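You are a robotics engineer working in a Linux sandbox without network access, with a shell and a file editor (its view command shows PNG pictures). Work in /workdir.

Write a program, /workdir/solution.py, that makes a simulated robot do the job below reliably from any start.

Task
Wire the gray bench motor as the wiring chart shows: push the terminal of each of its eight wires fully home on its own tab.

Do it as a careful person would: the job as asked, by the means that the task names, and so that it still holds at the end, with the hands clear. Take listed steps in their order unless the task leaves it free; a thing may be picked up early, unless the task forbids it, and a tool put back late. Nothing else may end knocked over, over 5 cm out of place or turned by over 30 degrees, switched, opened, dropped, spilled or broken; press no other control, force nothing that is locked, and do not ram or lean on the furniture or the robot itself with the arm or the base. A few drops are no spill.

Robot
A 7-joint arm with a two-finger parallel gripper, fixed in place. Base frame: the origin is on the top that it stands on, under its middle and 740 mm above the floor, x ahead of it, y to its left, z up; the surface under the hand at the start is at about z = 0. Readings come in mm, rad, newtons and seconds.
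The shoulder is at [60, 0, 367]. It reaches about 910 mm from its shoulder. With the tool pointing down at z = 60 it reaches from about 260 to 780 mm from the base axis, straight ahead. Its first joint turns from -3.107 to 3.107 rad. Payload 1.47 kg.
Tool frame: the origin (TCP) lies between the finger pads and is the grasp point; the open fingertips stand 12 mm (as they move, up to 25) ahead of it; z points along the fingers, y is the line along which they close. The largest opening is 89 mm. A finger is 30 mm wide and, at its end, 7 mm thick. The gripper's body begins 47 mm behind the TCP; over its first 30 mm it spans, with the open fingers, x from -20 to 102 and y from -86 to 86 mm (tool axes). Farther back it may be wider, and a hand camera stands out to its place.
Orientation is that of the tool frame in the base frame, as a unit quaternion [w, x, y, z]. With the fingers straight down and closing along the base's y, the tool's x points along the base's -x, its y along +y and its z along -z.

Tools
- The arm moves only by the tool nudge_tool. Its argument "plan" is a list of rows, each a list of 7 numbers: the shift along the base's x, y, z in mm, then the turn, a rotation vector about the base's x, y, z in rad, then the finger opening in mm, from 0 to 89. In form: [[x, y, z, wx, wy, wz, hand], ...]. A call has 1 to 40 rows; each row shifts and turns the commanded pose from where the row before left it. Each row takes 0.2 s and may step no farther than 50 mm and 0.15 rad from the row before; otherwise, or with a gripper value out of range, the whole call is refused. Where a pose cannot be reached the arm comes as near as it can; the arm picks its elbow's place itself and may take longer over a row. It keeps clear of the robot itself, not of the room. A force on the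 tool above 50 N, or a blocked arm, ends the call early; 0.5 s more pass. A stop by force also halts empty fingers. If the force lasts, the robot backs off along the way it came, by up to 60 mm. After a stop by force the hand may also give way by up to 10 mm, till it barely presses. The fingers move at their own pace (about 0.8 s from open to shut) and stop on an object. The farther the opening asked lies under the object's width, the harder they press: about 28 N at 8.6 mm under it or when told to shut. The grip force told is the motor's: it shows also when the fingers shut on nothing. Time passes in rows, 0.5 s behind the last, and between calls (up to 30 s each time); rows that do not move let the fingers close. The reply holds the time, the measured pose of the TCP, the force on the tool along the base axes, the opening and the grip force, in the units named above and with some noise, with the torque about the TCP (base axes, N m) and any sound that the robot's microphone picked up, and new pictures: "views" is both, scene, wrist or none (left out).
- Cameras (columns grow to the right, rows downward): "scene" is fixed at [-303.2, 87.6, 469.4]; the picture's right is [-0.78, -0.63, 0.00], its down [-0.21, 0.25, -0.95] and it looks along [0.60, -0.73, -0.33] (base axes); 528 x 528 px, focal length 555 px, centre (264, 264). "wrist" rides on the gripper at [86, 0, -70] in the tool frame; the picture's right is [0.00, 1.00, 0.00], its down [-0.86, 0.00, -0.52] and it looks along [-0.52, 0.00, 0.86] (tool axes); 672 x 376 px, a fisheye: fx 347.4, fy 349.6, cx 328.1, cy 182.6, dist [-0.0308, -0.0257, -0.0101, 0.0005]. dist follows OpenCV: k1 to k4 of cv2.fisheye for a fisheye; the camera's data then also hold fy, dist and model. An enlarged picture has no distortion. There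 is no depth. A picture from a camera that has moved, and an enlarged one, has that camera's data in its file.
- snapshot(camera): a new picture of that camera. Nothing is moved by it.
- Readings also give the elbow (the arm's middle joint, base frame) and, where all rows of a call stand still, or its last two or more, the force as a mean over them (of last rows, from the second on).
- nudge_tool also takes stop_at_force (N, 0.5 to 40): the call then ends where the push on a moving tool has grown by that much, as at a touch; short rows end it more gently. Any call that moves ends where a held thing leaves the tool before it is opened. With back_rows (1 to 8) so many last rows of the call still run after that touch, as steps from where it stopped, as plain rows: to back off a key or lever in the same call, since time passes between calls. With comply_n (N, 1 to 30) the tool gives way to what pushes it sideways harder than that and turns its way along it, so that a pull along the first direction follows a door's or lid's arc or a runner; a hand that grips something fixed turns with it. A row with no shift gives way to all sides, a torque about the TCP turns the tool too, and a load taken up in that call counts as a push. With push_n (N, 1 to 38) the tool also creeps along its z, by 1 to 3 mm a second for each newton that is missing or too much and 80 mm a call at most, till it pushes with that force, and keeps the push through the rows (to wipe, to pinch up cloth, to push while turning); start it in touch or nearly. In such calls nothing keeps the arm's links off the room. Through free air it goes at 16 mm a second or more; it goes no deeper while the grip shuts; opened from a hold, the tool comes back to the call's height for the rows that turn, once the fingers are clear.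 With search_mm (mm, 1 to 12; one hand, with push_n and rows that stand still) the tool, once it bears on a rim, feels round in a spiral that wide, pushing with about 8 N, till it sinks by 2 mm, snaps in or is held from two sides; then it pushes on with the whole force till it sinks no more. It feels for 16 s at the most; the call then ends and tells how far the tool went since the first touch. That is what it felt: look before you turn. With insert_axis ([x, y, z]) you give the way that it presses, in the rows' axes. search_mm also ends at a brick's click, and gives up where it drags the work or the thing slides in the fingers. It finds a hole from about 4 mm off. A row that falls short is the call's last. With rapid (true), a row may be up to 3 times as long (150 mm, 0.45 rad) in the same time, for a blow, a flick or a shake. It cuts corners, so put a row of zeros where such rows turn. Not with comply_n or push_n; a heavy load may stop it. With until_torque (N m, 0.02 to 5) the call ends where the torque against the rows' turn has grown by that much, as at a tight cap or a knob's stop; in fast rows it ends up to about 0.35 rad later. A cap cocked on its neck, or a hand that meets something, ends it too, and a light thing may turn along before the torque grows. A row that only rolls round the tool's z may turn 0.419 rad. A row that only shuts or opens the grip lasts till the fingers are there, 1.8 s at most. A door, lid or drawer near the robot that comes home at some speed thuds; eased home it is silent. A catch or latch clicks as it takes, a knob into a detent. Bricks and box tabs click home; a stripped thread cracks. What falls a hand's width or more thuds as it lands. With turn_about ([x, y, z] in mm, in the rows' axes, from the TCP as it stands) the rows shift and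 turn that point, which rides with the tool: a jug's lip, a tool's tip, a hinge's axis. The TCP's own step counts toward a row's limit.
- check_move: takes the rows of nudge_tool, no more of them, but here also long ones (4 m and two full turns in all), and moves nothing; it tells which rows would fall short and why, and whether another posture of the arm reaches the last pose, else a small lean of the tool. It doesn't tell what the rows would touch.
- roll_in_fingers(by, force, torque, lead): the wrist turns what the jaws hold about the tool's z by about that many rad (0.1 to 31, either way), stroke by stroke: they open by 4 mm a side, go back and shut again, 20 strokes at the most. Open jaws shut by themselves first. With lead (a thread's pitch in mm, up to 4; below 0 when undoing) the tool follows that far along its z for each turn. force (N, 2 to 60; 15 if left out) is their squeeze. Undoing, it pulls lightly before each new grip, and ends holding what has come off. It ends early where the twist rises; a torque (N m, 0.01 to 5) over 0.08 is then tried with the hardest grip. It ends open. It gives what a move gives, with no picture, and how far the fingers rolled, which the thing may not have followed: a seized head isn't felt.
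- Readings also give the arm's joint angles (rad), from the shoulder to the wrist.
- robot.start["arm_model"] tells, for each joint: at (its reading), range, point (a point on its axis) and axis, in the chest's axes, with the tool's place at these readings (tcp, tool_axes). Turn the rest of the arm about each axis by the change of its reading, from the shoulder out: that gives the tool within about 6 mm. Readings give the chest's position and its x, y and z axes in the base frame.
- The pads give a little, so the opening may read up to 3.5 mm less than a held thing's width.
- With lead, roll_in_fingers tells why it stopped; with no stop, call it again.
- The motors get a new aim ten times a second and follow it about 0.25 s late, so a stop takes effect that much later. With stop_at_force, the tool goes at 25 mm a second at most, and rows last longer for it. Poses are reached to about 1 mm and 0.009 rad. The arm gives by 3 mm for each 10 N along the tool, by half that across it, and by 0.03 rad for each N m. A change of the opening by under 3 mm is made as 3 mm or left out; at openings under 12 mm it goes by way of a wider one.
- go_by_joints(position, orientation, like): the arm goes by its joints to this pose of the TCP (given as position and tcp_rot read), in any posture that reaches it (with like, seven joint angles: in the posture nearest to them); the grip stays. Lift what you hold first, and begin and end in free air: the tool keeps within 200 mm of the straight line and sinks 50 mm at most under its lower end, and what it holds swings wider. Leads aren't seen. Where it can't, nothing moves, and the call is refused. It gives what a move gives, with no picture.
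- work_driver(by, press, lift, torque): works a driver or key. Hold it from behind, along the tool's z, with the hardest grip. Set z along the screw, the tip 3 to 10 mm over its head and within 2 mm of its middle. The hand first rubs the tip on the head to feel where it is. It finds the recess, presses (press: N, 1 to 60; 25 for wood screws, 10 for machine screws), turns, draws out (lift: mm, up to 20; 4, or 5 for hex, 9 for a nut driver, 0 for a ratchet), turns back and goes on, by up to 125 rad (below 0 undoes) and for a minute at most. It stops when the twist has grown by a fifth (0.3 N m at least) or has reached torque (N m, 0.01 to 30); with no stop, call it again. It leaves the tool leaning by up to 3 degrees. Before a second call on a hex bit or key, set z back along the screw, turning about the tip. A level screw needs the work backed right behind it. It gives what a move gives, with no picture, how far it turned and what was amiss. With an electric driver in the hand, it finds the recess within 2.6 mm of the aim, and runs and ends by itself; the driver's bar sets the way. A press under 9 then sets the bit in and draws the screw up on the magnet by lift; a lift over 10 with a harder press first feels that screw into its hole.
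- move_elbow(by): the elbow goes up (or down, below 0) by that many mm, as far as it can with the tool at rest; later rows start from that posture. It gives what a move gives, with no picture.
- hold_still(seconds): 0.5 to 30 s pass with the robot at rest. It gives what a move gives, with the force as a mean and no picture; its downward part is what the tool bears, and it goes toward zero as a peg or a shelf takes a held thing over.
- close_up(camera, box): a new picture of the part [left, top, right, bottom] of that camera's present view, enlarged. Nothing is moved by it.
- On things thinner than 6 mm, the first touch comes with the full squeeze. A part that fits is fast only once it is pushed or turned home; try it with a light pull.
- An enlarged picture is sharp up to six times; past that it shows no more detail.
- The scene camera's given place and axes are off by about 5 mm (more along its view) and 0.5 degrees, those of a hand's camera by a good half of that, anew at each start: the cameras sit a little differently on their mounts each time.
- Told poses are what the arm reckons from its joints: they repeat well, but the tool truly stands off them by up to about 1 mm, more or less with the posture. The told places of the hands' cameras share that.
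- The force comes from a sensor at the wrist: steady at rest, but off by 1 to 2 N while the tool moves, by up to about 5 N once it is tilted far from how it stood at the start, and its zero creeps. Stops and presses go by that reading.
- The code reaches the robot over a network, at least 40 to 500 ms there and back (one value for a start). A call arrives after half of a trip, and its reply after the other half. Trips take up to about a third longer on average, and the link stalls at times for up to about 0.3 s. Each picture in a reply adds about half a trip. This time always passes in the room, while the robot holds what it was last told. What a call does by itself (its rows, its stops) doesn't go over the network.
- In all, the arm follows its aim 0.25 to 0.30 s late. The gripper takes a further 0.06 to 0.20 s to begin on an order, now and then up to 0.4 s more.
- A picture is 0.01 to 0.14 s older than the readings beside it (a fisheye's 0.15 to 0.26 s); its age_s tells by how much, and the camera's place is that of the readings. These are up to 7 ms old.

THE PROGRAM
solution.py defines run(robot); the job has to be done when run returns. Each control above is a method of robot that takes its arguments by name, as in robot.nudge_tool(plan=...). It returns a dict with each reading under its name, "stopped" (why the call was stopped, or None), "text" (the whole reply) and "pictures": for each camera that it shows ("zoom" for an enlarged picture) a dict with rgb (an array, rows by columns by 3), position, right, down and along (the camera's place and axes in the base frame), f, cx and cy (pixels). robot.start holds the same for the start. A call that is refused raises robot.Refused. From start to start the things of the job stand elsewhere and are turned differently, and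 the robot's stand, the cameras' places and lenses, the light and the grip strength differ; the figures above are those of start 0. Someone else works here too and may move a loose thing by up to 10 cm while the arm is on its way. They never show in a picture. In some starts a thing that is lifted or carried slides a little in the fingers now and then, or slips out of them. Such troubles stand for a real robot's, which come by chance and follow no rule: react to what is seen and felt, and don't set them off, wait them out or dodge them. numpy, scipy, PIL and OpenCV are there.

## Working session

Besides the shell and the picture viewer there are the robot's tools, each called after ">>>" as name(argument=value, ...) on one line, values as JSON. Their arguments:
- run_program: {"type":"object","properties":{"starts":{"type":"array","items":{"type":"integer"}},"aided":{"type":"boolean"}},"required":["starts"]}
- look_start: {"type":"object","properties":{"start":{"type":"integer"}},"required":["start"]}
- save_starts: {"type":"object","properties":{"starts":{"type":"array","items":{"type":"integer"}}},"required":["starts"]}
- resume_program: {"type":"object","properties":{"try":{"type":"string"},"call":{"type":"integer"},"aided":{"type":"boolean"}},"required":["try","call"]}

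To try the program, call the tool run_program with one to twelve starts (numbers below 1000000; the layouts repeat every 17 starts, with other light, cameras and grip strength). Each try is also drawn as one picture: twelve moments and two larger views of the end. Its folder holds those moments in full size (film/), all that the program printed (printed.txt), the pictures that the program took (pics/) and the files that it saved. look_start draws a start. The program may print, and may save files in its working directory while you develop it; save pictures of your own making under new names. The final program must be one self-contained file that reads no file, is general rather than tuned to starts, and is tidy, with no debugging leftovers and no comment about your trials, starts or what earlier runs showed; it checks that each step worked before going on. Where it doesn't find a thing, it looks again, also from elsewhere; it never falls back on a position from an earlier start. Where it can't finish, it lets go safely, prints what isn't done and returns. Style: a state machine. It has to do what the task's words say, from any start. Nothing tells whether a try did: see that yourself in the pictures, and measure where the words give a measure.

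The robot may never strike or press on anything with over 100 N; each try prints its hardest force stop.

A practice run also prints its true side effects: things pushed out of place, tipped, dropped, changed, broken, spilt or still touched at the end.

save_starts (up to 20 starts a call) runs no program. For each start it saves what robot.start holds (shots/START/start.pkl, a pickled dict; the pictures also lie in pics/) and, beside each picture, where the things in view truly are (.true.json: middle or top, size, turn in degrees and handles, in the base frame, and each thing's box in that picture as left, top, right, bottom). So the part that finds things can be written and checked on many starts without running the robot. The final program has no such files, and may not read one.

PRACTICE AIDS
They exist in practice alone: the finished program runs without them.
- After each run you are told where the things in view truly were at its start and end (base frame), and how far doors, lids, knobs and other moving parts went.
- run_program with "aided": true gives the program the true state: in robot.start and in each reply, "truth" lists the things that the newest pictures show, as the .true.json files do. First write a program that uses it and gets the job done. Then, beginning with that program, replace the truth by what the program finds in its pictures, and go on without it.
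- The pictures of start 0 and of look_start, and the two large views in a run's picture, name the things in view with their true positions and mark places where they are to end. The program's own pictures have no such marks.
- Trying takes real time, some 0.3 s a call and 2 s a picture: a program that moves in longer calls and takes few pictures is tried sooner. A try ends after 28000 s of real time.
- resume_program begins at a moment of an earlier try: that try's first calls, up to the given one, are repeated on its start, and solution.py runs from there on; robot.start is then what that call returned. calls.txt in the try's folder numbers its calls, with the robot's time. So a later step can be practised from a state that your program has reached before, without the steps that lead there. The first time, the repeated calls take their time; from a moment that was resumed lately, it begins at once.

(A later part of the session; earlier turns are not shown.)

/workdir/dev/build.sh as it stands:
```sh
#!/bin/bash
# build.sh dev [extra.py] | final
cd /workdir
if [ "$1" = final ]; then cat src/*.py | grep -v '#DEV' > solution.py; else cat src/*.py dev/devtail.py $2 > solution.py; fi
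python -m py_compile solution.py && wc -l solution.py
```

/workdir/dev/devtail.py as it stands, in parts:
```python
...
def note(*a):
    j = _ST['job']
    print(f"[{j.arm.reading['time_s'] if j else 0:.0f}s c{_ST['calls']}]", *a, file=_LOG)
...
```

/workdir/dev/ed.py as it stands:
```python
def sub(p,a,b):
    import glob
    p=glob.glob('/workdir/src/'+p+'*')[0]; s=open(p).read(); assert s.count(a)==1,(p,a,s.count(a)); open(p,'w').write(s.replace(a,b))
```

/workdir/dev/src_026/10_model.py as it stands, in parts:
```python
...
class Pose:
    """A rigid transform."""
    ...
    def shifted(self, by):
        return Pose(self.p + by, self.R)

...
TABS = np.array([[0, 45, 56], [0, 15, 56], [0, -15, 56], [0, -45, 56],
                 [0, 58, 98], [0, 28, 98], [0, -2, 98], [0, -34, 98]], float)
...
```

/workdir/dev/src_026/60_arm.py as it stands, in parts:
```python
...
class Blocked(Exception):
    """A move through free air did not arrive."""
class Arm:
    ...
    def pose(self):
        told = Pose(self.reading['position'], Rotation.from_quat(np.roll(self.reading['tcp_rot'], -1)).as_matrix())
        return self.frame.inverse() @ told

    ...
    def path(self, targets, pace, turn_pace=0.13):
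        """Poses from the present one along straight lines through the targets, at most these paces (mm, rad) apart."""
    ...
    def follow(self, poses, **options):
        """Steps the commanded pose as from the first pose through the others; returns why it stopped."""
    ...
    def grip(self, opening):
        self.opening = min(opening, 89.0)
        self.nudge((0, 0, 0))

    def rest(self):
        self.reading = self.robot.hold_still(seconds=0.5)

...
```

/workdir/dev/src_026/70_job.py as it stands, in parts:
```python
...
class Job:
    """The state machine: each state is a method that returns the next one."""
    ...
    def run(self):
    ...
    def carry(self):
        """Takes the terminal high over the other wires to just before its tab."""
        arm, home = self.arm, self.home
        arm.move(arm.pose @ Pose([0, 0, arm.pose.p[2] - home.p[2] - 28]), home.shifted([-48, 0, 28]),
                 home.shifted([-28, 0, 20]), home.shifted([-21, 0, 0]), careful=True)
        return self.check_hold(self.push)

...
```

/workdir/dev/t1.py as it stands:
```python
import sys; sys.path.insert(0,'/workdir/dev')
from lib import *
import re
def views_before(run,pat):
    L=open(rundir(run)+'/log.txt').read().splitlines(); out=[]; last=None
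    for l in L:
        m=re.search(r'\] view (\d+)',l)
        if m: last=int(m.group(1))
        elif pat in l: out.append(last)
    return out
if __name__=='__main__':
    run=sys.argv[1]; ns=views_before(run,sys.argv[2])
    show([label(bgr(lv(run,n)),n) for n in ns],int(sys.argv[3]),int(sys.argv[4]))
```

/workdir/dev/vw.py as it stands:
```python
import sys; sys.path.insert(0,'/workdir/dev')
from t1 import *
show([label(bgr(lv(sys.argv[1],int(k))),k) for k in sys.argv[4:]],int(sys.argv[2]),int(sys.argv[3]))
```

```bash
cd /workdir; python dev/sm.py 026_start36 026_start45 026_start49 | grep -v inspect | cut -c1-170 | grep "NOSNAP\|BLOCKED\|hold\|#\|None"; python dev/sm.py '026*' | grep -v "inspect\|snap\|rest\|#\|find_m"; for a in "36 155 162" "36 243 256" "45 141 149" "45 292 301" "49 95 101" "49 165 174"; do set -- $a; echo "-- $1"; awk -v a=$2 -v b=$3 'match($0,/c[0-9]+/){n=substr($0,RSTART+1,RLENGTH-1)+0; if(n>=a&&n<=b)print}' runs/026_start$1/log.txt | sed 's/ j[-0-9.,]*//' | cut -c1-130; done
```

```text
# 026_start36
c1 v1 find_motor None
c147 v27 t2 plug s17 w17 x-12 lean0.06,0.04 BLOCKED stopped in row 8: the held thing left the tool; the  rest-70,-36
c179 v31 t2 plug s38 w19 x-12 lean0.09,0.08 hold0.89 x-0.5 p-0 r-4 snap0.6,0.1,0.0
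c224 v37 t3 plug s1 w17 x-12 hold0.96 x-1.02 p10 r0 NOSNAP3.5,0.2,0.7 hold0.95 x-5.0 p-4 r0 rest-82,-90 E
c280 v44 t3 plug s2 w17 x-12 hold0.94 x1.25 p-4 r0 snap0.4,0.1,-0.5
c326 v50 t1 plug s1 w17 x-12 hold0.95 x0.25 p4 r0 snap-0.1,0.2,0.7
# 026_start45
c1 v1 find_motor None
c120 v23 t2 plug s81 w14 x-12 lean0.12,-0.02 NOSNAP-4.0,0.4,-0.2 hold0.93 x0.5 p2 r-4 snap0.5,0.4,-1.0
c272 v42 t0 plug s1 w17 x-12 NOSNAP-4.2,0.5,-1.5 hold0.97 x-0.26 p6 r0 snap-0.2,0.4,-0.7
c374 v56 t5 plug s35 w17 x12 lean0.01,-0.06 hold0.74 x0.0 p-0 r5 snap5.4,0.2,-0.2
c510 v74 t7 plug s7 w17 x8 hold0.93 x-0.75 p-0 r5 snap1.2,0.4,-0.5
# 026_start49
c1 v1 find_motor None
c88 v19 t2 move ends99 w35 x10 lean0.5,-0.0 rest-58,-96 BLOCKED stopped in row 4: the held thing left the tool; the 
c145 v27 t2 look0.65/0.94 plug s33 w16 x-12 hold0.87 x0.25 p4 r-5 hold0.86 x-0.75 p-2 r-5 NOSNAP-2.8,-0.0,0.8 hold0.94 x-2.25 p-0 r-5 snap1.4,0.1,-1.5 E
-- 36
   c155 n4 w17 [-66.5 -48.3  27.3] yaw126.8 tilt0.2 F [0.2 0.  0.2] 17.1 0.1  
   c156 n9 w17 [-66.4 -48.8  26.3] yaw127.3 tilt0.1 F [0.4 0.4 0.6] 17.1 0.0  stopped in row 6: the force on the tool changed by a
   c157 n1 w17 [-66.4 -48.8  26.3] yaw127.3 tilt0.1 F [0.2 0.1 0.2] 17.1 0.0  
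[225s c157] down [ 0.52 -0.23 -0.34]
   c158 n1 w0 [-67.1 -48.2  26.1] yaw127.3 tilt0.1 F [ 0.3 -0.   0.2] 10.5 27.7  
[226s c158] == lift 2
[226s c158] sidestep [0. 0. 0.]
   c159 n8 w0 [-67.7 -49.8  56.6] yaw127.4 tilt0.1 F [-0.   0.2  0. ] 0.0 21.5  stopped in row 8: the held thing left the tool; th
[229s c159] BLOCKED stopped in row 8: the held thing left the tool; the commanded pose is now the measured one
[229s c159] == set_down 2
[229s c159] rest [-70.  -36.    3.3] 101
   c161 n14 w0 [-70.8 -48.4  35. ] yaw100.7 tilt0.1 F [0.4 0.1 0.4] 0.0 21.5  
   c162 n3 w0 [-69.4 -47.6  30.9] yaw100.3 tilt0.2 F [0.6 0.2 1.4] 0.0 21.1  stopped in row 3: the force on the tool changed by as
[235s c162] == let_go 2
-- 36
   c244 n8 w0 [-32.2 -44.9  77.4] yaw-0.5 tilt1.6 F [-10.4   6.4   5. ] 10.8 27.6  
   c245 n3 w0 [-31.9 -44.7  77.4] yaw-0.1 tilt1.6 F [-11.8   1.1   0.9] 10.8 27.7  
   c246 n3 w0 [-31.8 -44.7  77.4] yaw-0.3 tilt1.6 F [-15.1   2.9   2.1] 10.8 27.8  
   c247 n3 w0 [-31.9 -45.   77.5] yaw-0.1 tilt1.6 F [-19.    1.8   1.1] 10.8 27.8  
   c248 n3 w0 [-31.5 -45.1  77.4] yaw-0.1 tilt1.7 F [-22.8   2.4   2.3] 10.8 28.1  
   c249 n3 w0 [-27.4 -44.9  77.8] yaw-0.1 tilt2.0 F [-21.4   1.8   1. ] 10.8 28.3  
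   c250 n3 w0 [-23.1 -44.6  78.4] yaw-0.1 tilt2.1 F [-21.2   1.    0.4] 10.5 28.0  
   c251 n3 w0 [-21.8 -44.7  78.3] yaw0.0 tilt2.6 F [-24.9   3.5   2.9] 10.5 28.8  
   c252 n3 w0 [-21.8 -44.8  78.3] yaw0.1 tilt2.6 F [-28.6   2.3   1.4] 10.5 28.3  
   c253 n3 w0 [-21.8 -44.8  78.3] yaw0.4 tilt2.5 F [-33.8   3.5   1.5] 10.8 28.2  
   c254 n8 w0 [-21.9 -44.8  78.3] yaw-0.1 tilt2.6 F [-2.2  3.1  1.5] 10.8 28.0  
   c255 n1 w0 [-21.9 -44.8  78.3] yaw0.0 tilt2.6 F [2.6 0.8 0. ] 10.8 26.9  
[394s c255] pushed False [3.46 0.24 0.73] pull 4.8 0.0 [2.6 0.8 0. ]
   c256 n1 w0 [-21.9 -44.8  78.3] yaw-0.1 tilt2.6 F [-0.9  4.2  2.5] 10.8 28.1  
-- 45
   c141 n3 w0 [-32.1 -12.3  77. ] yaw-0.2 tilt1.7 F [-11.8   1.3   2.2] 10.8 27.9  
   c142 n3 w0 [-31.8 -12.1  77.1] yaw-0.2 tilt1.4 F [-15.5   0.8   2.3] 10.8 28.3  
   c143 n3 w0 [-31.8 -12.1  76.9] yaw-0.3 tilt1.8 F [-20.4   1.2   3.2] 10.8 27.6  
   c144 n3 w0 [-31.4 -12.1  77. ] yaw-0.3 tilt1.7 F [-24.1   0.9   2.4] 10.8 27.7  
   c145 n3 w0 [-31.  -11.9  77.2] yaw-0.3 tilt1.7 F [-27.3   0.8   1.8] 10.8 27.5  
   c146 n3 w0 [-30.5 -11.8  77.2] yaw-0.2 tilt2.0 F [-31.    1.    3.1] 10.8 28.4  
   c147 n7 w0 [-30.1 -11.9  77.6] yaw-0.2 tilt2.0 F [-1.9  1.3  3. ] 10.8 28.3  
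   c148 n1 w0 [-30.3 -11.8  77.6] yaw-0.1 tilt2.3 F [ 3.4 -2.2  0.6] 10.8 27.9  
[212s c148] pushed False [-4.05  0.37 -0.22] pull 5.3 0.2 [ 3.4 -2.2  0.6]
   c149 n1 w0 [-30.3 -11.8  77.7] yaw-0.2 tilt2.1 F [-1.1  0.3  3. ] 10.8 27.9  
-- 45
   c293 n7 w0 [-32.5  45.1  75.6] yaw-0.3 tilt1.6 F [-8.8  2.   2.2] 10.8 28.5  
   c294 n3 w0 [-32.   45.1  75.4] yaw-0.4 tilt1.8 F [-12.4   1.6   1.1] 10.8 28.0  
   c295 n3 w0 [-31.8  45.3  75.4] yaw-0.4 tilt1.5 F [-16.8  -0.1   2.1] 10.8 28.1  
   c296 n3 w0 [-31.7  45.3  75.1] yaw-0.3 tilt2.0 F [-21.9   1.2   2.3] 10.8 28.2  
   c297 n3 w0 [-31.3  45.2  75.2] yaw-0.1 tilt1.6 F [-26.    1.8   3.7] 10.8 27.9  
   c298 n3 w0 [-30.8  45.5  75.1] yaw-0.1 tilt1.8 F [-30.8   0.6   3.2] 10.4 27.7  
   c299 n6 w0 [-30.8  45.5  75.2] yaw-0.1 tilt2.0 F [-1.8 -0.4  1.2] 10.4 28.2  
   c300 n1 w0 [-31.   45.5  75.3] yaw0.0 tilt2.1 F [ 2.7 -1.4 -0.6] 10.4 27.3  
[469s c300] pushed False [-4.23  0.5  -1.47] pull 4.5 0.2 [ 2.7 -1.4 -0.6]
   c301 n1 w0 [-31.   45.6  75.4] yaw-0.1 tilt2.0 F [-1.9  0.1  3.2] 10.4 27.6  
-- 49
   c96 n7 w35 [-27.5 -79.8  30.1] yaw0.3 tilt29.9 F [ 0.8 -0.4  1.4] 35.6 0.2  
[114s c96] down [-0.86 -1.84  0.72]
   c97 n1 w22 [-26.8 -80.1  30.5] yaw0.0 tilt29.8 F [ 0.5 -0.5  1.6] 26.8 12.7  
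[115s c97] == set_down 2
[115s c97] rest [-58.  -96.    3.3] 91
   c99 n12 w22 [-33.5 -78.1  38.3] yaw-0.1 tilt29.7 F [ 1.5 -1.2 -2.6] 21.6 0.2  stopped in row 4: the held thing left the tool; t
[117s c99] BLOCKED stopped in row 4: the held thing left the tool; the commanded pose is now the measured one
[117s c99] == let_go 2
   c100 n1 w22 [-33.6 -78.3  38.3] yaw-0.1 tilt29.7 F [ 1.5 -1.4 -2.3] 21.6 0.5  
[118s c100] == withdraw 2
-- 49
   c165 n3 w0 [-32.5 -12.3  76. ] yaw-0.4 tilt1.4 F [-12.2   1.5   1.3] 10.8 27.6  
   c166 n3 w0 [-32.5 -12.5  75.9] yaw0.0 tilt1.6 F [-15.9   2.4   2.3] 10.8 27.7  
   c167 n3 w0 [-32.2 -12.5  76. ] yaw-0.2 tilt1.4 F [-20.4   3.4   3.9] 10.8 27.4  
   c168 n3 w0 [-32.  -12.6  76. ] yaw0.0 tilt1.4 F [-22.6   1.4   2. ] 10.8 27.4  
   c169 n3 w0 [-31.6 -12.7  76. ] yaw-0.2 tilt1.5 F [-26.7   1.4   1.8] 10.8 28.2  
   c170 n3 w0 [-31.2 -12.8  76.1] yaw-0.3 tilt1.2 F [-29.8   2.    1.7] 11.2 28.2  
   c171 n3 w0 [-31.1 -12.9  76.4] yaw-0.1 tilt1.5 F [-32.9   1.5   1.9] 11.2 28.2  
   c172 n8 w0 [-28.1 -12.4  77.1] yaw0.2 tilt1.6 F [ 3.  -0.6 -2.3] 10.8 27.6  
   c173 n1 w0 [-28.3 -12.3  77.1] yaw0.4 tilt1.9 F [ 6.3 -1.4 -3.7] 10.8 28.3  
[243s c173] pushed False [-2.79 -0.02  0.84] pull 3.3 0.2 [ 6.31 -1.38 -3.7 ]
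   c174 n1 w0 [-28.4 -12.3  77.2] yaw0.2 tilt1.8 F [ 2.8 -0.2 -2.3] 10.8 27.3  
```

```bash
cd /workdir; python - <<'E'
import sys; sys.path.insert(0,'dev')
from ed import sub
sub('70','''                    state = self.set_down if self.hold and state != self.set_down else self.let_go
''','''                    state = self.set_down if self.holding and state != self.set_down else self.let_go
''')
sub('70','''    def give_up(self):
        for step in [self.set_down] * bool(self.hold) + ''','''    @property
    def holding(self):
        return self.hold is not None and self.arm.width > self.arm.opening + 2.5

    def give_up(self):
        for step in [self.set_down] * self.holding + ''')
sub('70','''        if arm.width < 5:
            return self.let_go
''','''        if not self.holding:
            return self.let_go
''')
E
cat > dev/inject.py <<'E'
def DEVMAIN(j):
    global measure_seat
    rng=np.random.default_rng(int(abs(j.arm.pose.p[0]*10)))
    mode=int(rng.integers(3)); mode=globals().get('MODE',mode)
    note('inject mode',mode)
    if mode==0:
        ms=measure_seat; bad=Counter({int(rng.integers(4)):2,int(rng.integers(4,8)):2,int(rng.integers(8)):1})
        def fake(views,home):
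            tab=int(np.argmin(np.linalg.norm(TABS-home.p,axis=1))); p=ms(views,home)
            if bad[tab]>j.reseats[tab] and p: p=p.shifted([-2,0,0])
            return p
        measure_seat=fake
    else:
        drops=Counter(rng.choice(8,4,replace=False).tolist()); carry=Job.carry
        def carry_(self):
            if drops[self.tab]:
                drops[self.tab]-=1; arm,home=self.arm,self.home
                P=arm.path([arm.pose @ Pose([0, 0, arm.pose.p[2] - home.p[2] - 28]), home.shifted([-48, 0, 28]), home.shifted([-28, 0, 20]), home.shifted([-21, 0, 0])],5)
                arm.follow(P[:int(rng.uniform(.25,1.05)*len(P))+1],stop_at_force=6)
                arm.grip(15.0); arm.rest(); arm.grip(0.0)
                raise Blocked(f'INJECTED drop at {arm.pose.p.round()} w{arm.width}')
            return carry(self)
        carry_.__name__='carry'; Job.carry=carry_
    Job.run(j)
E
dev/build.sh dev dev/inject.py
```

```text
1649 solution.py
```

>>> run_program(starts=[51,54,55,56,58,63,64,65], aided=true)

```text
start 51: the program ran to its end; ended at 649 s after 405 calls; force stops 0; side effects: none; picture: runs/027_start51/film.png
truly, at the start (base frame, mm): white motor wire middle [225.0, -399.0, 12.0]; white spade terminal middle [210.0, -454.0, 3.0], turned 175.0 degrees; black motor wire middle [197.0, -386.0, 9.0]; black spade terminal middle [158.0, -459.0, 3.0], turned -179.0 degrees; green motor wire middle [160.0, -368.0, 8.0]; green spade terminal middle [69.0, -444.0, 3.0], turned 180.0 degrees; red motor wire middle [234.0, -612.0, 17.0]; red spade terminal middle [210.0, -590.0, 3.0], turned 0.0 degrees; orange motor wire middle [209.0, -605.0, 10.0]; orange spade terminal middle [176.0, -545.0, 3.0], turned -1.0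 degrees; brown motor wire middle [191.0, -615.0, 8.0]; brown spade terminal middle [145.0, -538.0, 3.0], turned 6.0 degrees; blue motor wire middle [184.0, -657.0, 7.0]; blue spade terminal middle [123.0, -597.0, 3.0], turned 8.0 degrees; yellow motor wire middle [161.0, -667.0, 6.0]; yellow spade terminal middle [71.0, -587.0, 3.0], turned 7.0 degrees
truly, at the end (base frame, mm): white motor wire middle [230.0, -387.0, 12.0]; white spade terminal middle [191.0, -425.0, 4.0], turned 147.0 degrees; black motor wire middle [207.0, -381.0, 9.0]; black spade terminal middle [161.0, -452.0, 3.0], turned 169.0 degrees; green motor wire middle [169.0, -367.0, 8.0]; green spade terminal middle [70.0, -443.0, 3.0], turned 172.0 degrees; red motor wire middle [208.0, -570.0, 15.0]; red spade terminal middle [218.0, -539.0, 3.0], turned -80.0 degrees; orange motor wire middle [207.0, -573.0, 28.0]; orange spade terminal middle [246.0, -551.0, 56.0], turned -90.0 degrees; brown motor wire middle [199.0, -553.0, 23.0]; brown spade terminal middle [246.0, -491.0, 56.0], turned -90.0 degrees; blue motor wire middle [183.0, -657.0, 7.0]; blue spade terminal middle [123.0, -597.0, 3.0], turned 7.0 degrees; yellow motor wire middle [167.0, -561.0, 6.0]; yellow spade terminal middle [211.0, -451.0, 3.0], turned -64.0 degrees
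Stopping: no way was found to take a terminal
Not done: the START tab has no wire.
Not sure: the terminal on the COM tab was not seen to be fully home.
Not done: the RUN tab has no wire.
Not sure: the terminal on the CAP tab was not seen to be fully home.
Not done: the LINE tab has no wire.
Not done: the NEUT tab has no wire.
Not done: the LINK tab has no wire.
Not done: the GND tab has no wire.

start 54: the program ran to its end; ended at 952 s after 584 calls; force stops 0; side effects: none; picture: runs/027_start54/film.png
truly, at the start (base frame, mm): white motor wire middle [322.0, -443.0, 12.0]; white spade terminal middle [299.0, -493.0, 3.0], turned 179.0 degrees; black motor wire middle [298.0, -415.0, 9.0]; black spade terminal middle [243.0, -461.0, 3.0], turned -173.0 degrees; green motor wire middle [272.0, -396.0, 8.0]; green spade terminal middle [189.0, -453.0, 3.0], turned -173.0 degrees; red motor wire middle [329.0, -663.0, 16.0]; red spade terminal middle [302.0, -644.0, 3.0], turned 4.0 degrees; orange motor wire middle [312.0, -655.0, 10.0]; orange spade terminal middle [288.0, -595.0, 3.0], turned -8.0 degrees; brown motor wire middle [300.0, -694.0, 8.0]; brown spade terminal middle [247.0, -652.0, 3.0], turned 5.0 degrees; blue motor wire middle [279.0, -681.0, 8.0]; blue spade terminal middle [229.0, -589.0, 3.0], turned -3.0 degrees; yellow motor wire middle [255.0, -709.0, 6.0]; yellow spade terminal middle [152.0, -624.0, 3.0], turned 3.0 degrees
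truly, at the end (base frame, mm): white motor wire middle [310.0, -498.0, 60.0]; white spade terminal middle [346.0, -528.0, 98.0], turned -90.0 degrees; black motor wire middle [303.0, -465.0, 49.0]; black spade terminal middle [346.0, -498.0, 98.0], turned -90.0 degrees; green motor wire middle [280.0, -516.0, 17.0]; green spade terminal middle [319.0, -587.0, 12.0], turned -67.0 degrees; red motor wire middle [318.0, -599.0, 35.0]; red spade terminal middle [346.0, -571.0, 56.0], turned -90.0 degrees; orange motor wire middle [310.0, -625.0, 25.0]; orange spade terminal middle [346.0, -601.0, 56.0], turned -90.0 degrees; brown motor wire middle [296.0, -594.0, 29.0]; brown spade terminal middle [346.0, -541.0, 56.0], turned -90.0 degrees; blue motor wire middle [297.0, -619.0, 34.0]; blue spade terminal middle [346.0, -558.0, 98.0], turned -90.0 degrees; yellow motor wire middle [279.0, -598.0, 17.0]; yellow spade terminal middle [346.0, -511.0, 56.0], turned -90.0 degrees
Stopping: no way was found to take a terminal
Not sure: the terminal on the LINE tab was not seen to be fully home.
Not sure: the terminal on the NEUT tab was not seen to be fully home.
Not sure: the terminal on the LINK tab was not seen to be fully home.
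Not done: the GND tab has no wire.

start 55: the program ran to its end; ended at 1975 s after 1132 calls; force stops 0; side effects: none; picture: runs/027_start55/film.png
truly, at the start (base frame, mm): white motor wire middle [258.0, -361.0, 12.0]; white spade terminal middle [231.0, -422.0, 3.0], turned 178.0 degrees; black motor wire middle [252.0, -317.0, 9.0]; black spade terminal middle [208.0, -370.0, 3.0], turned -173.0 degrees; green motor wire middle [226.0, -306.0, 8.0]; green spade terminal middle [159.0, -380.0, 3.0], turned 179.0 degrees; red motor wire middle [293.0, -564.0, 22.0]; red spade terminal middle [284.0, -538.0, 3.0], turned 4.0 degrees; orange motor wire middle [260.0, -549.0, 10.0]; orange spade terminal middle [227.0, -483.0, 3.0], turned -6.0 degrees; brown motor wire middle [250.0, -587.0, 8.0]; brown spade terminal middle [208.0, -535.0, 3.0], turned 2.0 degrees; blue motor wire middle [230.0, -589.0, 7.0]; blue spade terminal middle [166.0, -504.0, 3.0], turned 4.0 degrees; yellow motor wire middle [203.0, -600.0, 6.0]; yellow spade terminal middle [104.0, -506.0, 3.0], turned -2.0 degrees
truly, at the end (base frame, mm): white motor wire middle [263.0, -390.0, 58.0]; white spade terminal middle [296.0, -428.0, 98.0], turned -90.0 degrees; black motor wire middle [251.0, -368.0, 49.0]; black spade terminal middle [296.0, -398.0, 98.0], turned -90.0 degrees; green motor wire middle [243.0, -423.0, 37.0]; green spade terminal middle [296.0, -490.0, 98.0], turned -90.0 degrees; red motor wire middle [270.0, -499.0, 40.0]; red spade terminal middle [296.0, -471.0, 56.0], turned -90.0 degrees; orange motor wire middle [264.0, -531.0, 24.0]; orange spade terminal middle [296.0, -501.0, 56.0], turned -90.0 degrees; brown motor wire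 middle [245.0, -495.0, 29.0]; brown spade terminal middle [296.0, -441.0, 56.0], turned -90.0 degrees; blue motor wire middle [248.0, -523.0, 35.0]; blue spade terminal middle [296.0, -458.0, 98.0], turned -90.0 degrees; yellow motor wire middle [232.0, -500.0, 16.0]; yellow spade terminal middle [296.0, -411.0, 56.0], turned -90.0 degrees
All eight terminals are home.

start 56: the program ran to its end; ended at 466 s after 248 calls; force stops 0; side effects: none; picture: runs/027_start56/film.png
truly, at the start (base frame, mm): white motor wire middle [320.0, -346.0, 12.0]; white spade terminal middle [302.0, -396.0, 3.0], turned -174.0 degrees; black motor wire middle [296.0, -340.0, 9.0]; black spade terminal middle [258.0, -416.0, 3.0], turned -178.0 degrees; green motor wire middle [276.0, -297.0, 8.0]; green spade terminal middle [196.0, -358.0, 3.0], turned 173.0 degrees; red motor wire middle [324.0, -561.0, 16.0]; red spade terminal middle [300.0, -552.0, 3.0], turned -6.0 degrees; orange motor wire middle [318.0, -559.0, 10.0]; orange spade terminal middle [279.0, -502.0, 3.0], turned 5.0 degrees; brown motor wire middle [298.0, -587.0, 9.0]; brown spade terminal middle [246.0, -533.0, 3.0], turned -2.0 degrees; blue motor wire middle [279.0, -596.0, 7.0]; blue spade terminal middle [217.0, -522.0, 3.0], turned 2.0 degrees; yellow motor wire middle [260.0, -597.0, 6.0]; yellow spade terminal middle [180.0, -495.0, 3.0], turned -7.0 degrees
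truly, at the end (base frame, mm): white motor wire middle [320.0, -346.0, 12.0]; white spade terminal middle [302.0, -396.0, 3.0], turned -174.0 degrees; black motor wire middle [296.0, -340.0, 9.0]; black spade terminal middle [258.0, -416.0, 3.0], turned -178.0 degrees; green motor wire middle [276.0, -297.0, 8.0]; green spade terminal middle [196.0, -358.0, 3.0], turned 173.0 degrees; red motor wire middle [316.0, -495.0, 41.0]; red spade terminal middle [346.0, -471.0, 56.0], turned -90.0 degrees; orange motor wire middle [310.0, -536.0, 20.0]; orange spade terminal middle [324.0, -481.0, 17.0], turned -62.0 degrees; brown motor wire middle [295.0, -501.0, 33.0]; brown spade terminal middle [346.0, -441.0, 56.0], turned -90.0 degrees; blue motor wire middle [279.0, -596.0, 7.0]; blue spade terminal middle [217.0, -522.0, 3.0], turned 1.0 degrees; yellow motor wire middle [287.0, -513.0, 17.0]; yellow spade terminal middle [346.0, -411.0, 56.0], turned -90.0 degrees
Stopping: no way was found to take a terminal
Not sure: the terminal on the START tab was not seen to be fully home.
Not sure: the terminal on the COM tab was not seen to be fully home.
Not sure: the terminal on the RUN tab was not seen to be fully home.
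Not done: the CAP tab has no wire.
Not done: the LINE tab has no wire.
Not done: the NEUT tab has no wire.
Not done: the LINK tab has no wire.
Not done: the GND tab has no wire.

start 58: the program ran to its end; ended at 1037 s after 623 calls; force stops 0; side effects: none; picture: runs/027_start58/film.png
truly, at the start (base frame, mm): white motor wire middle [321.0, -382.0, 13.0]; white spade terminal middle [286.0, -415.0, 3.0], turned -177.0 degrees; black motor wire middle [302.0, -360.0, 9.0]; black spade terminal middle [249.0, -403.0, 3.0], turned 180.0 degrees; green motor wire middle [257.0, -383.0, 9.0]; green spade terminal middle [173.0, -475.0, 3.0], turned -179.0 degrees; red motor wire middle [328.0, -606.0, 15.0]; red spade terminal middle [306.0, -574.0, 3.0], turned -1.0 degrees; orange motor wire middle [309.0, -607.0, 10.0]; orange spade terminal middle [276.0, -550.0, 3.0], turned -4.0 degrees; brown motor wire middle [295.0, -626.0, 8.0]; brown spade terminal middle [246.0, -560.0, 3.0], turned 1.0 degrees; blue motor wire middle [279.0, -644.0, 7.0]; blue spade terminal middle [216.0, -567.0, 3.0], turned 3.0 degrees; yellow motor wire middle [257.0, -654.0, 6.0]; yellow spade terminal middle [168.0, -563.0, 3.0], turned -7.0 degrees
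truly, at the end (base frame, mm): white motor wire middle [309.0, -445.0, 66.0]; white spade terminal middle [346.0, -478.0, 98.0], turned -90.0 degrees; black motor wire middle [302.0, -420.0, 48.0]; black spade terminal middle [346.0, -448.0, 98.0], turned -90.0 degrees; green motor wire middle [294.0, -467.0, 37.0]; green spade terminal middle [346.0, -540.0, 98.0], turned -90.0 degrees; red motor wire middle [315.0, -550.0, 43.0]; red spade terminal middle [346.0, -521.0, 56.0], turned -90.0 degrees; orange motor wire middle [307.0, -573.0, 28.0]; orange spade terminal middle [346.0, -551.0, 56.0], turned -90.0 degrees; brown motor wire middle [299.0, -550.0, 23.0]; brown spade terminal middle [346.0, -491.0, 56.0], turned -89.0 degrees; blue motor wire middle [294.0, -569.0, 36.0]; blue spade terminal middle [346.0, -508.0, 98.0], turned -90.0 degrees; yellow motor wire middle [278.0, -547.0, 17.0]; yellow spade terminal middle [346.0, -461.0, 56.0], turned -90.0 degrees
All eight terminals are home.

start 63: the program ran to its end; ended at 1275 s after 788 calls; force stops 0; side effects: none; picture: runs/027_start63/film.png
truly, at the start (base frame, mm): white motor wire middle [274.0, -391.0, 12.0]; white spade terminal middle [255.0, -438.0, 3.0], turned -175.0 degrees; black motor wire middle [255.0, -386.0, 9.0]; black spade terminal middle [225.0, -459.0, 3.0], turned 175.0 degrees; green motor wire middle [223.0, -361.0, 8.0]; green spade terminal middle [139.0, -438.0, 3.0], turned 173.0 degrees; red motor wire middle [274.0, -590.0, 13.0]; red spade terminal middle [272.0, -547.0, 3.0], turned -3.0 degrees; orange motor wire middle [256.0, -596.0, 10.0]; orange spade terminal middle [236.0, -530.0, 3.0], turned -1.0 degrees; brown motor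 wire middle [249.0, -635.0, 8.0]; brown spade terminal middle [207.0, -580.0, 3.0], turned -8.0 degrees; blue motor wire middle [229.0, -638.0, 7.0]; blue spade terminal middle [171.0, -553.0, 3.0], turned -6.0 degrees; yellow motor wire middle [213.0, -650.0, 6.0]; yellow spade terminal middle [137.0, -549.0, 3.0], turned 0.0 degrees
truly, at the end (base frame, mm): white motor wire middle [263.0, -454.0, 55.0]; white spade terminal middle [296.0, -478.0, 98.0], turned -90.0 degrees; black motor wire middle [253.0, -429.0, 41.0]; black spade terminal middle [296.0, -448.0, 98.0], turned -90.0 degrees; green motor wire middle [244.0, -465.0, 37.0]; green spade terminal middle [296.0, -540.0, 98.0], turned -90.0 degrees; red motor wire middle [267.0, -551.0, 37.0]; red spade terminal middle [296.0, -521.0, 56.0], turned -90.0 degrees; orange motor wire middle [259.0, -572.0, 25.0]; orange spade terminal middle [296.0, -551.0, 56.0], turned -90.0 degrees; brown motor wire middle [246.0, -547.0, 27.0]; brown spade terminal middle [296.0, -491.0, 56.0], turned -90.0 degrees; blue motor wire middle [244.0, -571.0, 35.0]; blue spade terminal middle [296.0, -508.0, 98.0], turned -90.0 degrees; yellow motor wire middle [228.0, -547.0, 16.0]; yellow spade terminal middle [296.0, -461.0, 56.0], turned -90.0 degrees
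All eight terminals are home.

start 64: the program ran to its end; ended at 1177 s after 650 calls; force stops 0; side effects: none; picture: runs/027_start64/film.png
truly, at the start (base frame, mm): white motor wire middle [275.0, -340.0, 12.0]; white spade terminal middle [255.0, -385.0, 3.0], turned -180.0 degrees; black motor wire middle [246.0, -323.0, 9.0]; black spade terminal middle [186.0, -380.0, 3.0], turned 175.0 degrees; green motor wire middle [213.0, -314.0, 8.0]; green spade terminal middle [120.0, -386.0, 3.0], turned -172.0 degrees; red motor wire middle [278.0, -553.0, 14.0]; red spade terminal middle [257.0, -519.0, 3.0], turned 4.0 degrees; orange motor wire middle [265.0, -574.0, 10.0]; orange spade terminal middle [226.0, -538.0, 3.0], turned -3.0 degrees; brown motor wire middle [248.0, -588.0, 8.0]; brown spade terminal middle [194.0, -537.0, 3.0], turned 1.0 degrees; blue motor wire middle [232.0, -584.0, 7.0]; blue spade terminal middle [174.0, -494.0, 3.0], turned -1.0 degrees; yellow motor wire middle [208.0, -607.0, 6.0]; yellow spade terminal middle [115.0, -517.0, 3.0], turned -1.0 degrees
truly, at the end (base frame, mm): white motor wire middle [260.0, -396.0, 63.0]; white spade terminal middle [296.0, -428.0, 98.0], turned -90.0 degrees; black motor wire middle [253.0, -369.0, 45.0]; black spade terminal middle [296.0, -398.0, 98.0], turned -90.0 degrees; green motor wire middle [243.0, -415.0, 38.0]; green spade terminal middle [296.0, -490.0, 98.0], turned -90.0 degrees; red motor wire middle [265.0, -498.0, 41.0]; red spade terminal middle [296.0, -471.0, 56.0], turned -90.0 degrees; orange motor wire middle [256.0, -527.0, 35.0]; orange spade terminal middle [296.0, -501.0, 56.0], turned -90.0 degrees; brown motor wire middle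 [247.0, -492.0, 24.0]; brown spade terminal middle [296.0, -441.0, 56.0], turned -90.0 degrees; blue motor wire middle [246.0, -521.0, 33.0]; blue spade terminal middle [296.0, -458.0, 98.0], turned -90.0 degrees; yellow motor wire middle [228.0, -497.0, 17.0]; yellow spade terminal middle [296.0, -411.0, 56.0], turned -90.0 degrees
All eight terminals are home.

start 65: the program ran to its end; ended at 1044 s after 623 calls; force stops 0; side effects: none; picture: runs/027_start65/film.png
truly, at the start (base frame, mm): white motor wire middle [331.0, -341.0, 12.0]; white spade terminal middle [325.0, -389.0, 3.0], turned -180.0 degrees; black motor wire middle [298.0, -331.0, 9.0]; black spade terminal middle [253.0, -400.0, 3.0], turned -175.0 degrees; green motor wire middle [277.0, -312.0, 8.0]; green spade terminal middle [212.0, -393.0, 3.0], turned -179.0 degrees; red motor wire middle [318.0, -538.0, 13.0]; red spade terminal middle [311.0, -493.0, 3.0], turned -8.0 degrees; orange motor wire middle [312.0, -564.0, 10.0]; orange spade terminal middle [281.0, -514.0, 3.0], turned -3.0 degrees; brown motor wire middle [295.0, -571.0, 8.0]; brown spade terminal middle [248.0, -499.0, 3.0], turned 5.0 degrees; blue motor wire middle [278.0, -598.0, 7.0]; blue spade terminal middle [217.0, -527.0, 3.0], turned -2.0 degrees; yellow motor wire middle [263.0, -622.0, 6.0]; yellow spade terminal middle [184.0, -547.0, 3.0], turned -5.0 degrees
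truly, at the end (base frame, mm): white motor wire middle [308.0, -391.0, 18.0]; white spade terminal middle [330.0, -437.0, 10.0], turned -111.0 degrees; black motor wire middle [304.0, -368.0, 44.0]; black spade terminal middle [346.0, -398.0, 98.0], turned -90.0 degrees; green motor wire middle [294.0, -419.0, 36.0]; green spade terminal middle [346.0, -490.0, 98.0], turned -90.0 degrees; red motor wire middle [315.0, -500.0, 40.0]; red spade terminal middle [346.0, -471.0, 56.0], turned -90.0 degrees; orange motor wire middle [306.0, -525.0, 31.0]; orange spade terminal middle [346.0, -501.0, 56.0], turned -90.0 degrees; brown motor wire middle [307.0, -505.0, 20.0]; brown spade terminal middle [346.0, -441.0, 56.0], turned -89.0 degrees; blue motor wire middle [293.0, -515.0, 34.0]; blue spade terminal middle [346.0, -458.0, 98.0], turned -91.0 degrees; yellow motor wire middle [283.0, -492.0, 13.0]; yellow spade terminal middle [346.0, -411.0, 56.0], turned -90.0 degrees
Stopping: no way was found to take a terminal
Not sure: the terminal on the LINE tab was not seen to be fully home.
Not done: the NEUT tab has no wire.
Not sure: the terminal on the LINK tab was not seen to be fully home.
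Not sure: the terminal on the GND tab was not seen to be fully home.
```

```bash
cd /workdir; grep -h "inject mode" runs/027*/log.txt | tr '\n' ' '; python dev/sm.py '027*' | sed 's/BLOCKED INJECTED drop at/DROP/; s/stopped in row//' | grep -v "find_m" | grep -v "^c[0-9]* v[0-9]* t. plug s[0-9]* w[0-9]* x[-0-9]* snap[^ ]*\( E\)*$" | cut -c1-150
```

```text
[0s c1] inject mode 2 [0s c1] inject mode 1 [0s c1] inject mode 0 [0s c1] inject mode 1 [0s c1] inject mode 0 [0s c1] inject mode 2 [0s c1] inject mode 0 [0s c1] inject mode 2 # 027_start51
c59 v15 t5 move ends64 w35 x10 lean0.21,-0.02 down-0.83 rest-64,90
c88 v19 t2 plug s21 w17 x-12 lean0.07,-0.0 down-1.04 DROP [-47. -13. 76.] w0.0 E
c125 v24 t3 move s34 w14 x18 rest-76,-6
c248 v40 t0 plug s0 w17 x-12 DROP [-70. 45. 102.] w0.0 E
c285 v45 t0 move None
c305 v49 t0 move None
c325 v53 t0 move None
c345 v57 t0 move None
c365 v61 t0 move None
c385 v65 t0 move None BLOCKED no way was found to take a terminal END cpu 112.877409179 649s
# 027_start54
c60 v15 t6 move s1 w17 x-4 rest-154,-30 U
c92 v19 t2 plug s28 w17 x-12 DROP [ -57. -100. 102.] w0.0 U
c128 v24 t2 plug s139 w14 x-12 down2.36 snap-0.2,-0.3,-0.6 U
c175 v30 t3 plug s24 w17 x-12 lean0.07,-0.01 sweep-12,-6 snap-0.5,0.1,-0.0 U E
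c228 v37 t1 plug s1 w17 x-12 DROP [-59. 14. 100.] w0.0 U
c265 v42 t1 plug s121 w17 x-12 lean0.05,-0.11 snap1.1,-0.2,-0.9 U
c345 v51 inspect 0 [0.3 -0 2 0.93] [-0.1 1 0 0.84] [0.4 0 1 0.91] [0.3 -0 -1 0.92] U
c371 v57 t5 plug s24 w19 x8 lean0.07,-0.0 snap-0.7,-0.3,-0.7 U E
c418 v63 t4 plug s1 w17 x8 DROP [-83. 71. 149.] w0.0 U
c453 v68 t4 look0.0/0.96 plug s96 w17 x8 lean0.22,-0.44 sweep-12,0 snap1.0,-0.6,0.0 U
c502 v75 t6 plug s0 w17 x-8 snap-0.5,-0.3,0.0 U
c548 v81 t7 plug s0 w17 x8 DROP [-43. -33. 129.] w0.0 U BLOCKED no way was found to take a terminal END cpu 176.711997652 952s
# 027_start55
c61 v15 t5 move s5 w17 x4 rest-124,36
c92 v19 t2 move ends99 w35 x10 lean0.5,0.03 rest-46,-42
c121 v23 t2 look0.58/0.95 plug s69 w21 x-12 lean0.06,0.11 NOSNAP2.8,-1.4,-0.1 pull3.2/1.0 hold0.57 x0.95 p-18 r0 NOSNAP8.2,-1.3,-2.4 pull3.2/0.7 hold0
c193 v31 t2 plug s41 w19 x-12 lean0.03,0.08 down2.21
c221 v35 t2 plug s150 w14 x-12 lean0.05,0.04 down1.91 hold0.82 x-0.0 p-2 r-5 snap-0.2,0.1,0.8 E
c267 v41 t3 plug s13 w17 x-12 sweep-12,0 snap0.1,-0.3,0.5 E
c397 v57 inspect 0 [0.4 -0 1 0.94] [-0.1 1 2 0.84] [0.5 -0 2 0.91] [0.5 0 0 0.96]
c409 v60 reseat 1 NOSNAP0.1,-0.2,-1.1
c429 v60 inspect 1 [0.5 0 2 0.95] [-0.1 1 -0 0.84] [-0.1 -0 2 0.94] [0.5 -0 -0 0.96]
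c441 v63 reseat 1 HEARD:pop hold0.95 x3.49 p-8 r0 snap3.7,-0.1,-1.2
c467 v65 inspect 1 [0.5 -0 1 0.95] [0.0 0 1 0.9] [0.5 -0 2 0.91] [0.7 0 -0 0.95] E
c493 v71 t5 plug s7 w17 x8 lean-0.12,0.17 hold0.81 x0.5 p-0 r10 NOSNAP5.5,-0.2,0.6 hold0.76 x-7.75 p-0 r-5 rest-136,30
c549 v78 t5 look0.63/0.69 plug s9 w17 x8 lean-0.26,0.27 E
c578 v82 t5 look0.67/0.82 plug s106 w17 x8 lean-0.19,0.22 down-0.82 hold0.49 x0.5 p2 r0 rest-136,30
c612 v87 t5 look0.69/0.95 plug s5 w17 x8 lean0.33,0.03 down-1.12 hold0.72 x1.0 p-0 r-5 BLOCKED  16: the force on the tool changed by  rest-136,30
c647 v92 t5 look0.58/0.97 plug s12 w17 x8 lean0.26,-0.03 down-1.01 BLOCKED  17: the force on the tool changed by  rest-136,24 E
c683 v97 t5 plug s12 w17 x8 lean0.24,-0.01 down-0.86 BLOCKED  17: the force on the tool changed by  rest-136,30
c718 v102 t5 look0.68/0.97 plug s14 w17 x8 lean0.26,0.01 down-0.81 BLOCKED  18: the force on the tool changed by  rest-130,30
c753 v107 t5 plug s2 w17 x8 lean0.19,0.02 hold0.82 x1.5 p-0 r5 BLOCKED  21: the force on the tool changed by  rest-130,30 E
c789 v112 t5 plug s5 w17 x8 down1.94 hold0.77 x0.25 p2 r5 hold0.78 x0.25 p-0 r5 NOSNAP5.5,-0.4,-0.8 hold0.85 x3.08 p-34 r-6 NOSNAP3.2,1.2,-1.1 pull2.0
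c858 v120 t5 plug s41 w17 x8 down1.85 snap-1.3,-0.0,-0.2
c1024 v141 inspect 7 [0.1 -0 1 0.89] [-0.3 0 0 0.88] [-0.3 -0 -0 0.87] [0.2 -1 2 0.82] [-0.3 -0 -0 0.85] [0.1 0 -1 0.89] [0.1 -0 -1 0.89] [-0.3 -0 -1 
c1036 v144 reseat 4 NOSNAP-0.0,-0.2,-0.0
c1054 v144 inspect 4 [0.2 -1 1 0.9] [-0.3 -0 0 0.84] [-0.3 0 -0 0.8] [0.4 -0 2 0.81] [-0.2 -1 0 0.81] [-0.0 0 0 0.85] [0.2 -1 1 0.87] [-0.2 -1 0 0.84]
c1066 v147 reseat 5 NOSNAP0.1,-0.1,-1.0
c1084 v147 inspect 5 [0.3 -0 2 0.9] [-0.2 0 -0 0.84] [-0.2 -0 -0 0.83] [0.3 -1 2 0.82] [-0.2 -0 0 0.82] [0.2 0 1 0.9] [0.3 -0 -1 0.9] [-0.2 -0 -1 0.86
c1096 v150 reseat 5 HEARD:pop hold0.96 x2.5 p-2 r0 snap1.8,-0.1,-1.1
c1120 v152 inspect 5 [0.4 -0 1 0.89] [-0.2 0 0 0.87] [-0.2 -0 1 0.86] [0.4 -1 1 0.79] [-0.1 -0 0 0.84] [0.3 -0 1 0.92] [0.3 -0 -1 0.89] [-0.1 -0 -1 0.
# 027_start56
c74 v18 t2 plug s69 w19 x-12 down2.14 snap0.7,-0.3,0.1 E
c120 v24 t3 plug s1 w17 x-12 DROP [-47. -44. 78.] w0.0
c202 v35 t0 plug s1 w17 x-12 snap-0.8,-0.4,-0.1 BLOCKED no way was found to take a terminal END cpu 51.874947159 466s
# 027_start58
c119 v24 t3 plug s34 w14 x-12 sweep-6,0 snap0.4,0.2,-0.2 E
c249 v40 inspect 0 [0.4 -0 2 0.95] [-0.3 0 2 0.89] [-0.3 -0 2 0.93] [0.3 -0 -0 0.93]
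c261 v43 reseat 1 NOSNAP-0.0,-0.1,-0.9
c281 v43 inspect 1 [0.6 -0 2 0.9] [-0.2 -0 -0 0.9] [0.1 -0 1 0.88] [0.5 -0 -0 0.93]
c293 v46 reseat 1 HEARD:pop hold0.87 x3.0 p-4 r0 snap1.3,0.0,-1.1
c319 v48 inspect 1 [0.4 -0 1 0.92] [0.3 0 1 0.94] [0.1 -0 1 0.93] [0.3 -0 -0 0.96] E
c389 v60 t4 plug s1 w17 x8 hold0.93 x-0.5 p-0 r5 hold0.82 x0.0 p-0 r-5 snap-0.7,-0.0,-0.4
c512 v75 inspect 7 [0.4 -0 2 0.82] [-0.2 1 -0 0.9] [-0.0 -0 2 0.87] [0.2 -1 -0 0.77] [-0.1 0 0 0.83] [0.3 0 1 0.86] [0.3 0 -0 0.87] [-0.3 -0 -0 0.86]
c524 v78 reseat 5 NOSNAP-0.0,0.1,-0.9
c543 v78 inspect 5 [0.5 -0 2 0.86] [-0.2 1 0 0.91] [-0.3 -1 1 0.87] [0.2 -1 0 0.79] [-0.1 0 0 0.79] [0.3 -0 -0 0.91] [0.3 -0 0 0.89] [-0.3 0 -0 0.86]
c555 v81 reseat 5 HEARD:pop hold0.95 x2.5 p-2 r0 snap1.6,-0.1,-1.2
c580 v83 inspect 5 [0.4 -1 1 0.81] [-0.4 1 0 0.91] [-0.5 -0 1 0.85] [0.1 -1 0 0.77] [-0.3 0 -0 0.81] [0.1 0 1 0.85] [0.1 -0 0 0.86] [-0.4 -0 0 0.87]
c592 v86 reseat 6 NOSNAP-0.3,0.3,-0.6
c611 v86 inspect 6 [0.3 -0 2 0.85] [-0.3 1 1 0.91] [-0.4 -1 1 0.87] [0.1 -0 0 0.84] [-0.2 0 0 0.78] [0.2 0 1 0.84] [0.2 -1 0 0.9] [-0.3 -0 0 0.88] END
# 027_start63
c60 v15 t6 move s1 w17 x-4 rest-148,-90
c91 v19 t2 move ends67 w35 x10 lean0.31,-0.01 rest-112,6 E
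c121 v23 t2 plug s44 w17 x-12 lean0.12,0.04 hold0.94 x0.0 p-0 r-4 DROP [-51. -14. 86.] w0.0
c157 v28 t3 move ends72 w35 x-0 lean0.05,-0.0 down1.1
c183 v32 t3 plug s152 w19 x-12 down2.03 DROP [-77. -42. 108.] w0.0 E
c220 v37 t3 look0.6/0.83 move ends159 w35 x-0 lean0.05,-0.02 down-1.25 rest-64,6
c249 v41 t3 move s50 w14 x18 lean0.07,-0.02 BLOCKED  11: the force on the tool changed by 
c272 v45 t3 move s50 w14 x18 lean0.07,-0.02 rest-106,-6
c443 v67 t0 move s0 w17 x-4 rest-178,-36
c474 v71 t0 plug s27 w14 x-12 DROP [-163. -35. 104.] w0.0
c542 v79 inspect 0 [0.6 0 2 0.94] [-0.0 0 1 0.83] [0.7 -0 2 0.94] [0.6 -0 -1 0.95] E
c568 v85 t5 plug s29 w19 x8 lean0.07,0.01 snap0.3,0.4,-0.4
c613 v91 t4 plug s31 w19 x8 sweep-18,6 snap0.8,0.3,0.2
c663 v98 t6 plug s1 w17 x-8 DROP [-138. -61. 149.] w0.0 E
c776 v112 inspect 7 [0.7 -0 1 0.92] [0.0 0 1 0.89] [0.1 -1 0 0.75] [0.7 -0 -0 0.87] [0.1 -0 1 0.82] [0.5 -0 1 0.92] [0.5 -0 0 0.91] [0.1 -0 -0 0.9] EN
# 027_start64
c74 v18 t6 move s1 w17 x-4 rest-154,-30 E
c106 v22 t2 plug s43 w14 x-12 lean0.07,0.0 down-0.85 snap0.1,-0.3,-0.0 E
c152 v28 t3 plug s1 w17 x-12 down-0.86 snap0.1,-0.6,0.0 E
c277 v43 inspect 0 [0.4 0 3 0.94] [-0.0 1 2 0.92] [0.5 -0 1 0.92] [0.7 -0 -0 0.94]
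c289 v46 reseat 3 NOSNAP0.1,-0.5,-1.2
c310 v46 inspect 3 [0.1 0 3 0.95] [-0.4 0 1 0.88] [0.2 0 2 0.88] [0.3 -1 -0 0.95]
c322 v49 reseat 3 HEARD:pop hold0.87 x2.5 p-2 r0 snap0.9,-0.3,-0.6
c347 v51 inspect 3 [0.3 0 3 0.94] [-0.2 0 2 0.93] [0.4 0 1 0.93] [0.4 -1 -2 0.95] E
c373 v57 t5 plug s30 w19 x8 lean0.07,0.0 snap0.0,-0.2,-0.5
c417 v63 t4 plug s1 w17 x8 down-0.83 snap0.2,-0.2,-0.4 E
c539 v78 inspect 7 [0.3 -0 3 0.86] [-0.1 1 1 0.86] [-0.1 0 2 0.78] [0.5 -0 -1 0.82] [-0.1 1 2 0.8] [0.3 0 1 0.83] [0.3 -0 1 0.87] [-0.1 1 1 0.89]
c551 v81 reseat 6 NOSNAP0.3,-0.3,-0.5
c570 v81 inspect 6 [0.2 -0 3 0.92] [-0.2 1 1 0.88] [-0.1 -1 0 0.82] [0.4 -1 -1 0.77] [-0.1 0 0 0.85] [0.3 0 -0 0.89] [0.4 -0 -0 0.92] [-0.1 -0 -0 0.89
c582 v84 reseat 6 HEARD:pop hold0.89 x3.5 p-0 r0 snap0.9,-0.6,-0.7
c606 v86 inspect 6 [0.2 -0 3 0.87] [-0.2 0 1 0.88] [-0.2 -1 1 0.81] [0.5 -0 -1 0.78] [-0.1 0 1 0.86] [0.3 0 -0 0.92] [0.3 0 0 0.92] [-0.2 -0 -0 0.9]
c618 v89 reseat 7 NOSNAP0.3,-0.4,-0.8
c638 v89 inspect 7 [0.2 -1 3 0.92] [-0.3 1 1 0.88] [-0.3 0 2 0.8] [0.4 -1 -1 0.81] [-0.2 0 1 0.84] [0.2 0 0 0.89] [0.3 0 0 0.9] [-0.2 0 0 0.89] END cp
# 027_start65
c60 v15 t5 move ends72 w35 x10 lean0.31,0.0 rest-76,78
c89 v19 t2 move ends68 w35 x10 lean0.21,-0.03 rest-88,0
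c164 v29 t3 plug s56 w17 x-12 lean-0.12,-0.0 snap-0.2,-0.0,-0.1
c209 v35 t1 plug s7 w19 x-12 hold0.89 x1.0 p4 r0 snap1.7,0.2,-1.0 E
c288 v44 inspect 0 [0.4 -0 2 0.97] [-0.0 -1 1 0.88] [0.4 0 -1 0.88] [0.5 -0 0 0.96]
c313 v50 t5 plug s21 w17 x8 lean0.06,-0.04 DROP [-70. 27. 148.] w0.0 E
c348 v55 t5 look0.55/0.96 move s180 w17 x13 lean0.19,0.26 sweep-42,36
c382 v60 t4 plug s1 w17 x8 DROP [-107. 64. 119.] w0.0
c461 v71 t6 plug s12 w17 x-8 DROP [-48. -1. 137.] w0.0
c496 v76 t6 look0.0/0.96 plug s123 w17 x7 lean0.14,0.14 sweep-6,0 hold0.91 x-0.0 p2 r-5 snap0.4,-0.0,0.8 E
c544 v83 t7 plug s1 w17 x8 DROP [-129. 46. 148.] w0.0
c578 v88 t7 plug s90 w17 x8 snap-2.1,-0.1,-2.1 E BLOCKED no way was found to take a terminal END cpu 210.534935858 1044s
```

```bash
cd /workdir; python dev/vw.py 027_start54 3 520 84 85 86; cp v/a.png v/b1.png; python dev/vw.py 027_start65 3 520 55 56 57; python - <<'E'
import cv2,numpy as np
a,b=cv2.imread('v/b1.png'),cv2.imread('v/a.png'); w=min(a.shape[1],b.shape[1]); cv2.imwrite('v/a.png',np.vstack([a[:,:w],b[:,:w]]))
E
for s in 51 54 56 65; do grep loose runs/027_start$s/log.txt | tail -1 | cut -c1-120; done
```

```text
[639s c404] loose {2: (-40, -33, 3, 10, 0, 0), 0: (-47, 55, 3, 25, 0, 0), 5: (-68, 81, 3, -123, 0, 0), 4: (-98, 54, 3, -
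[939s c583] loose {7: (-40, -31, 13, 10, -38, -21)}
[455s c247] loose {3: (-35, -25, 16, 40, -34, 22), 5: (-58, 59, 3, -82, 0, 0), 4: (-101, 40, 3, -88, 0, 0), 6: (-143, -6
[1032s c622] loose {5: (-29, 18, 11, -12, -20, 23)}Traceback (most recent call last):
  File "/workdir/dev/vw.py", line 3, in <module>
    show([label(bgr(lv(sys.argv[1],int(k))),k) for k in sys.argv[4:]],int(sys.argv[2]),int(sys.argv[3]))
                    ~~^^^^^^^^^^^^^^^^^^^^
  File "/workdir/dev/lib.py", line 19, in lv
    d=pickle.load(open(f'{rundir(run)}/v{n:03d}.pkl','rb')); v=View(d['picture'],Pose(*d['camera']),Pose(*d['tool']),d['opening']); v.frame=Pose(*d['frame']); v.mount=d['mount']; v.truth=d['truth']; return v
                  ~~~~^^^^^^^^^^^^^^^^^^^^^^^^^^^^^^^^^^^^
FileNotFoundError: [Errno 2] No such file or directory: '/workdir/runs/027_start54/v086.pkl'
```

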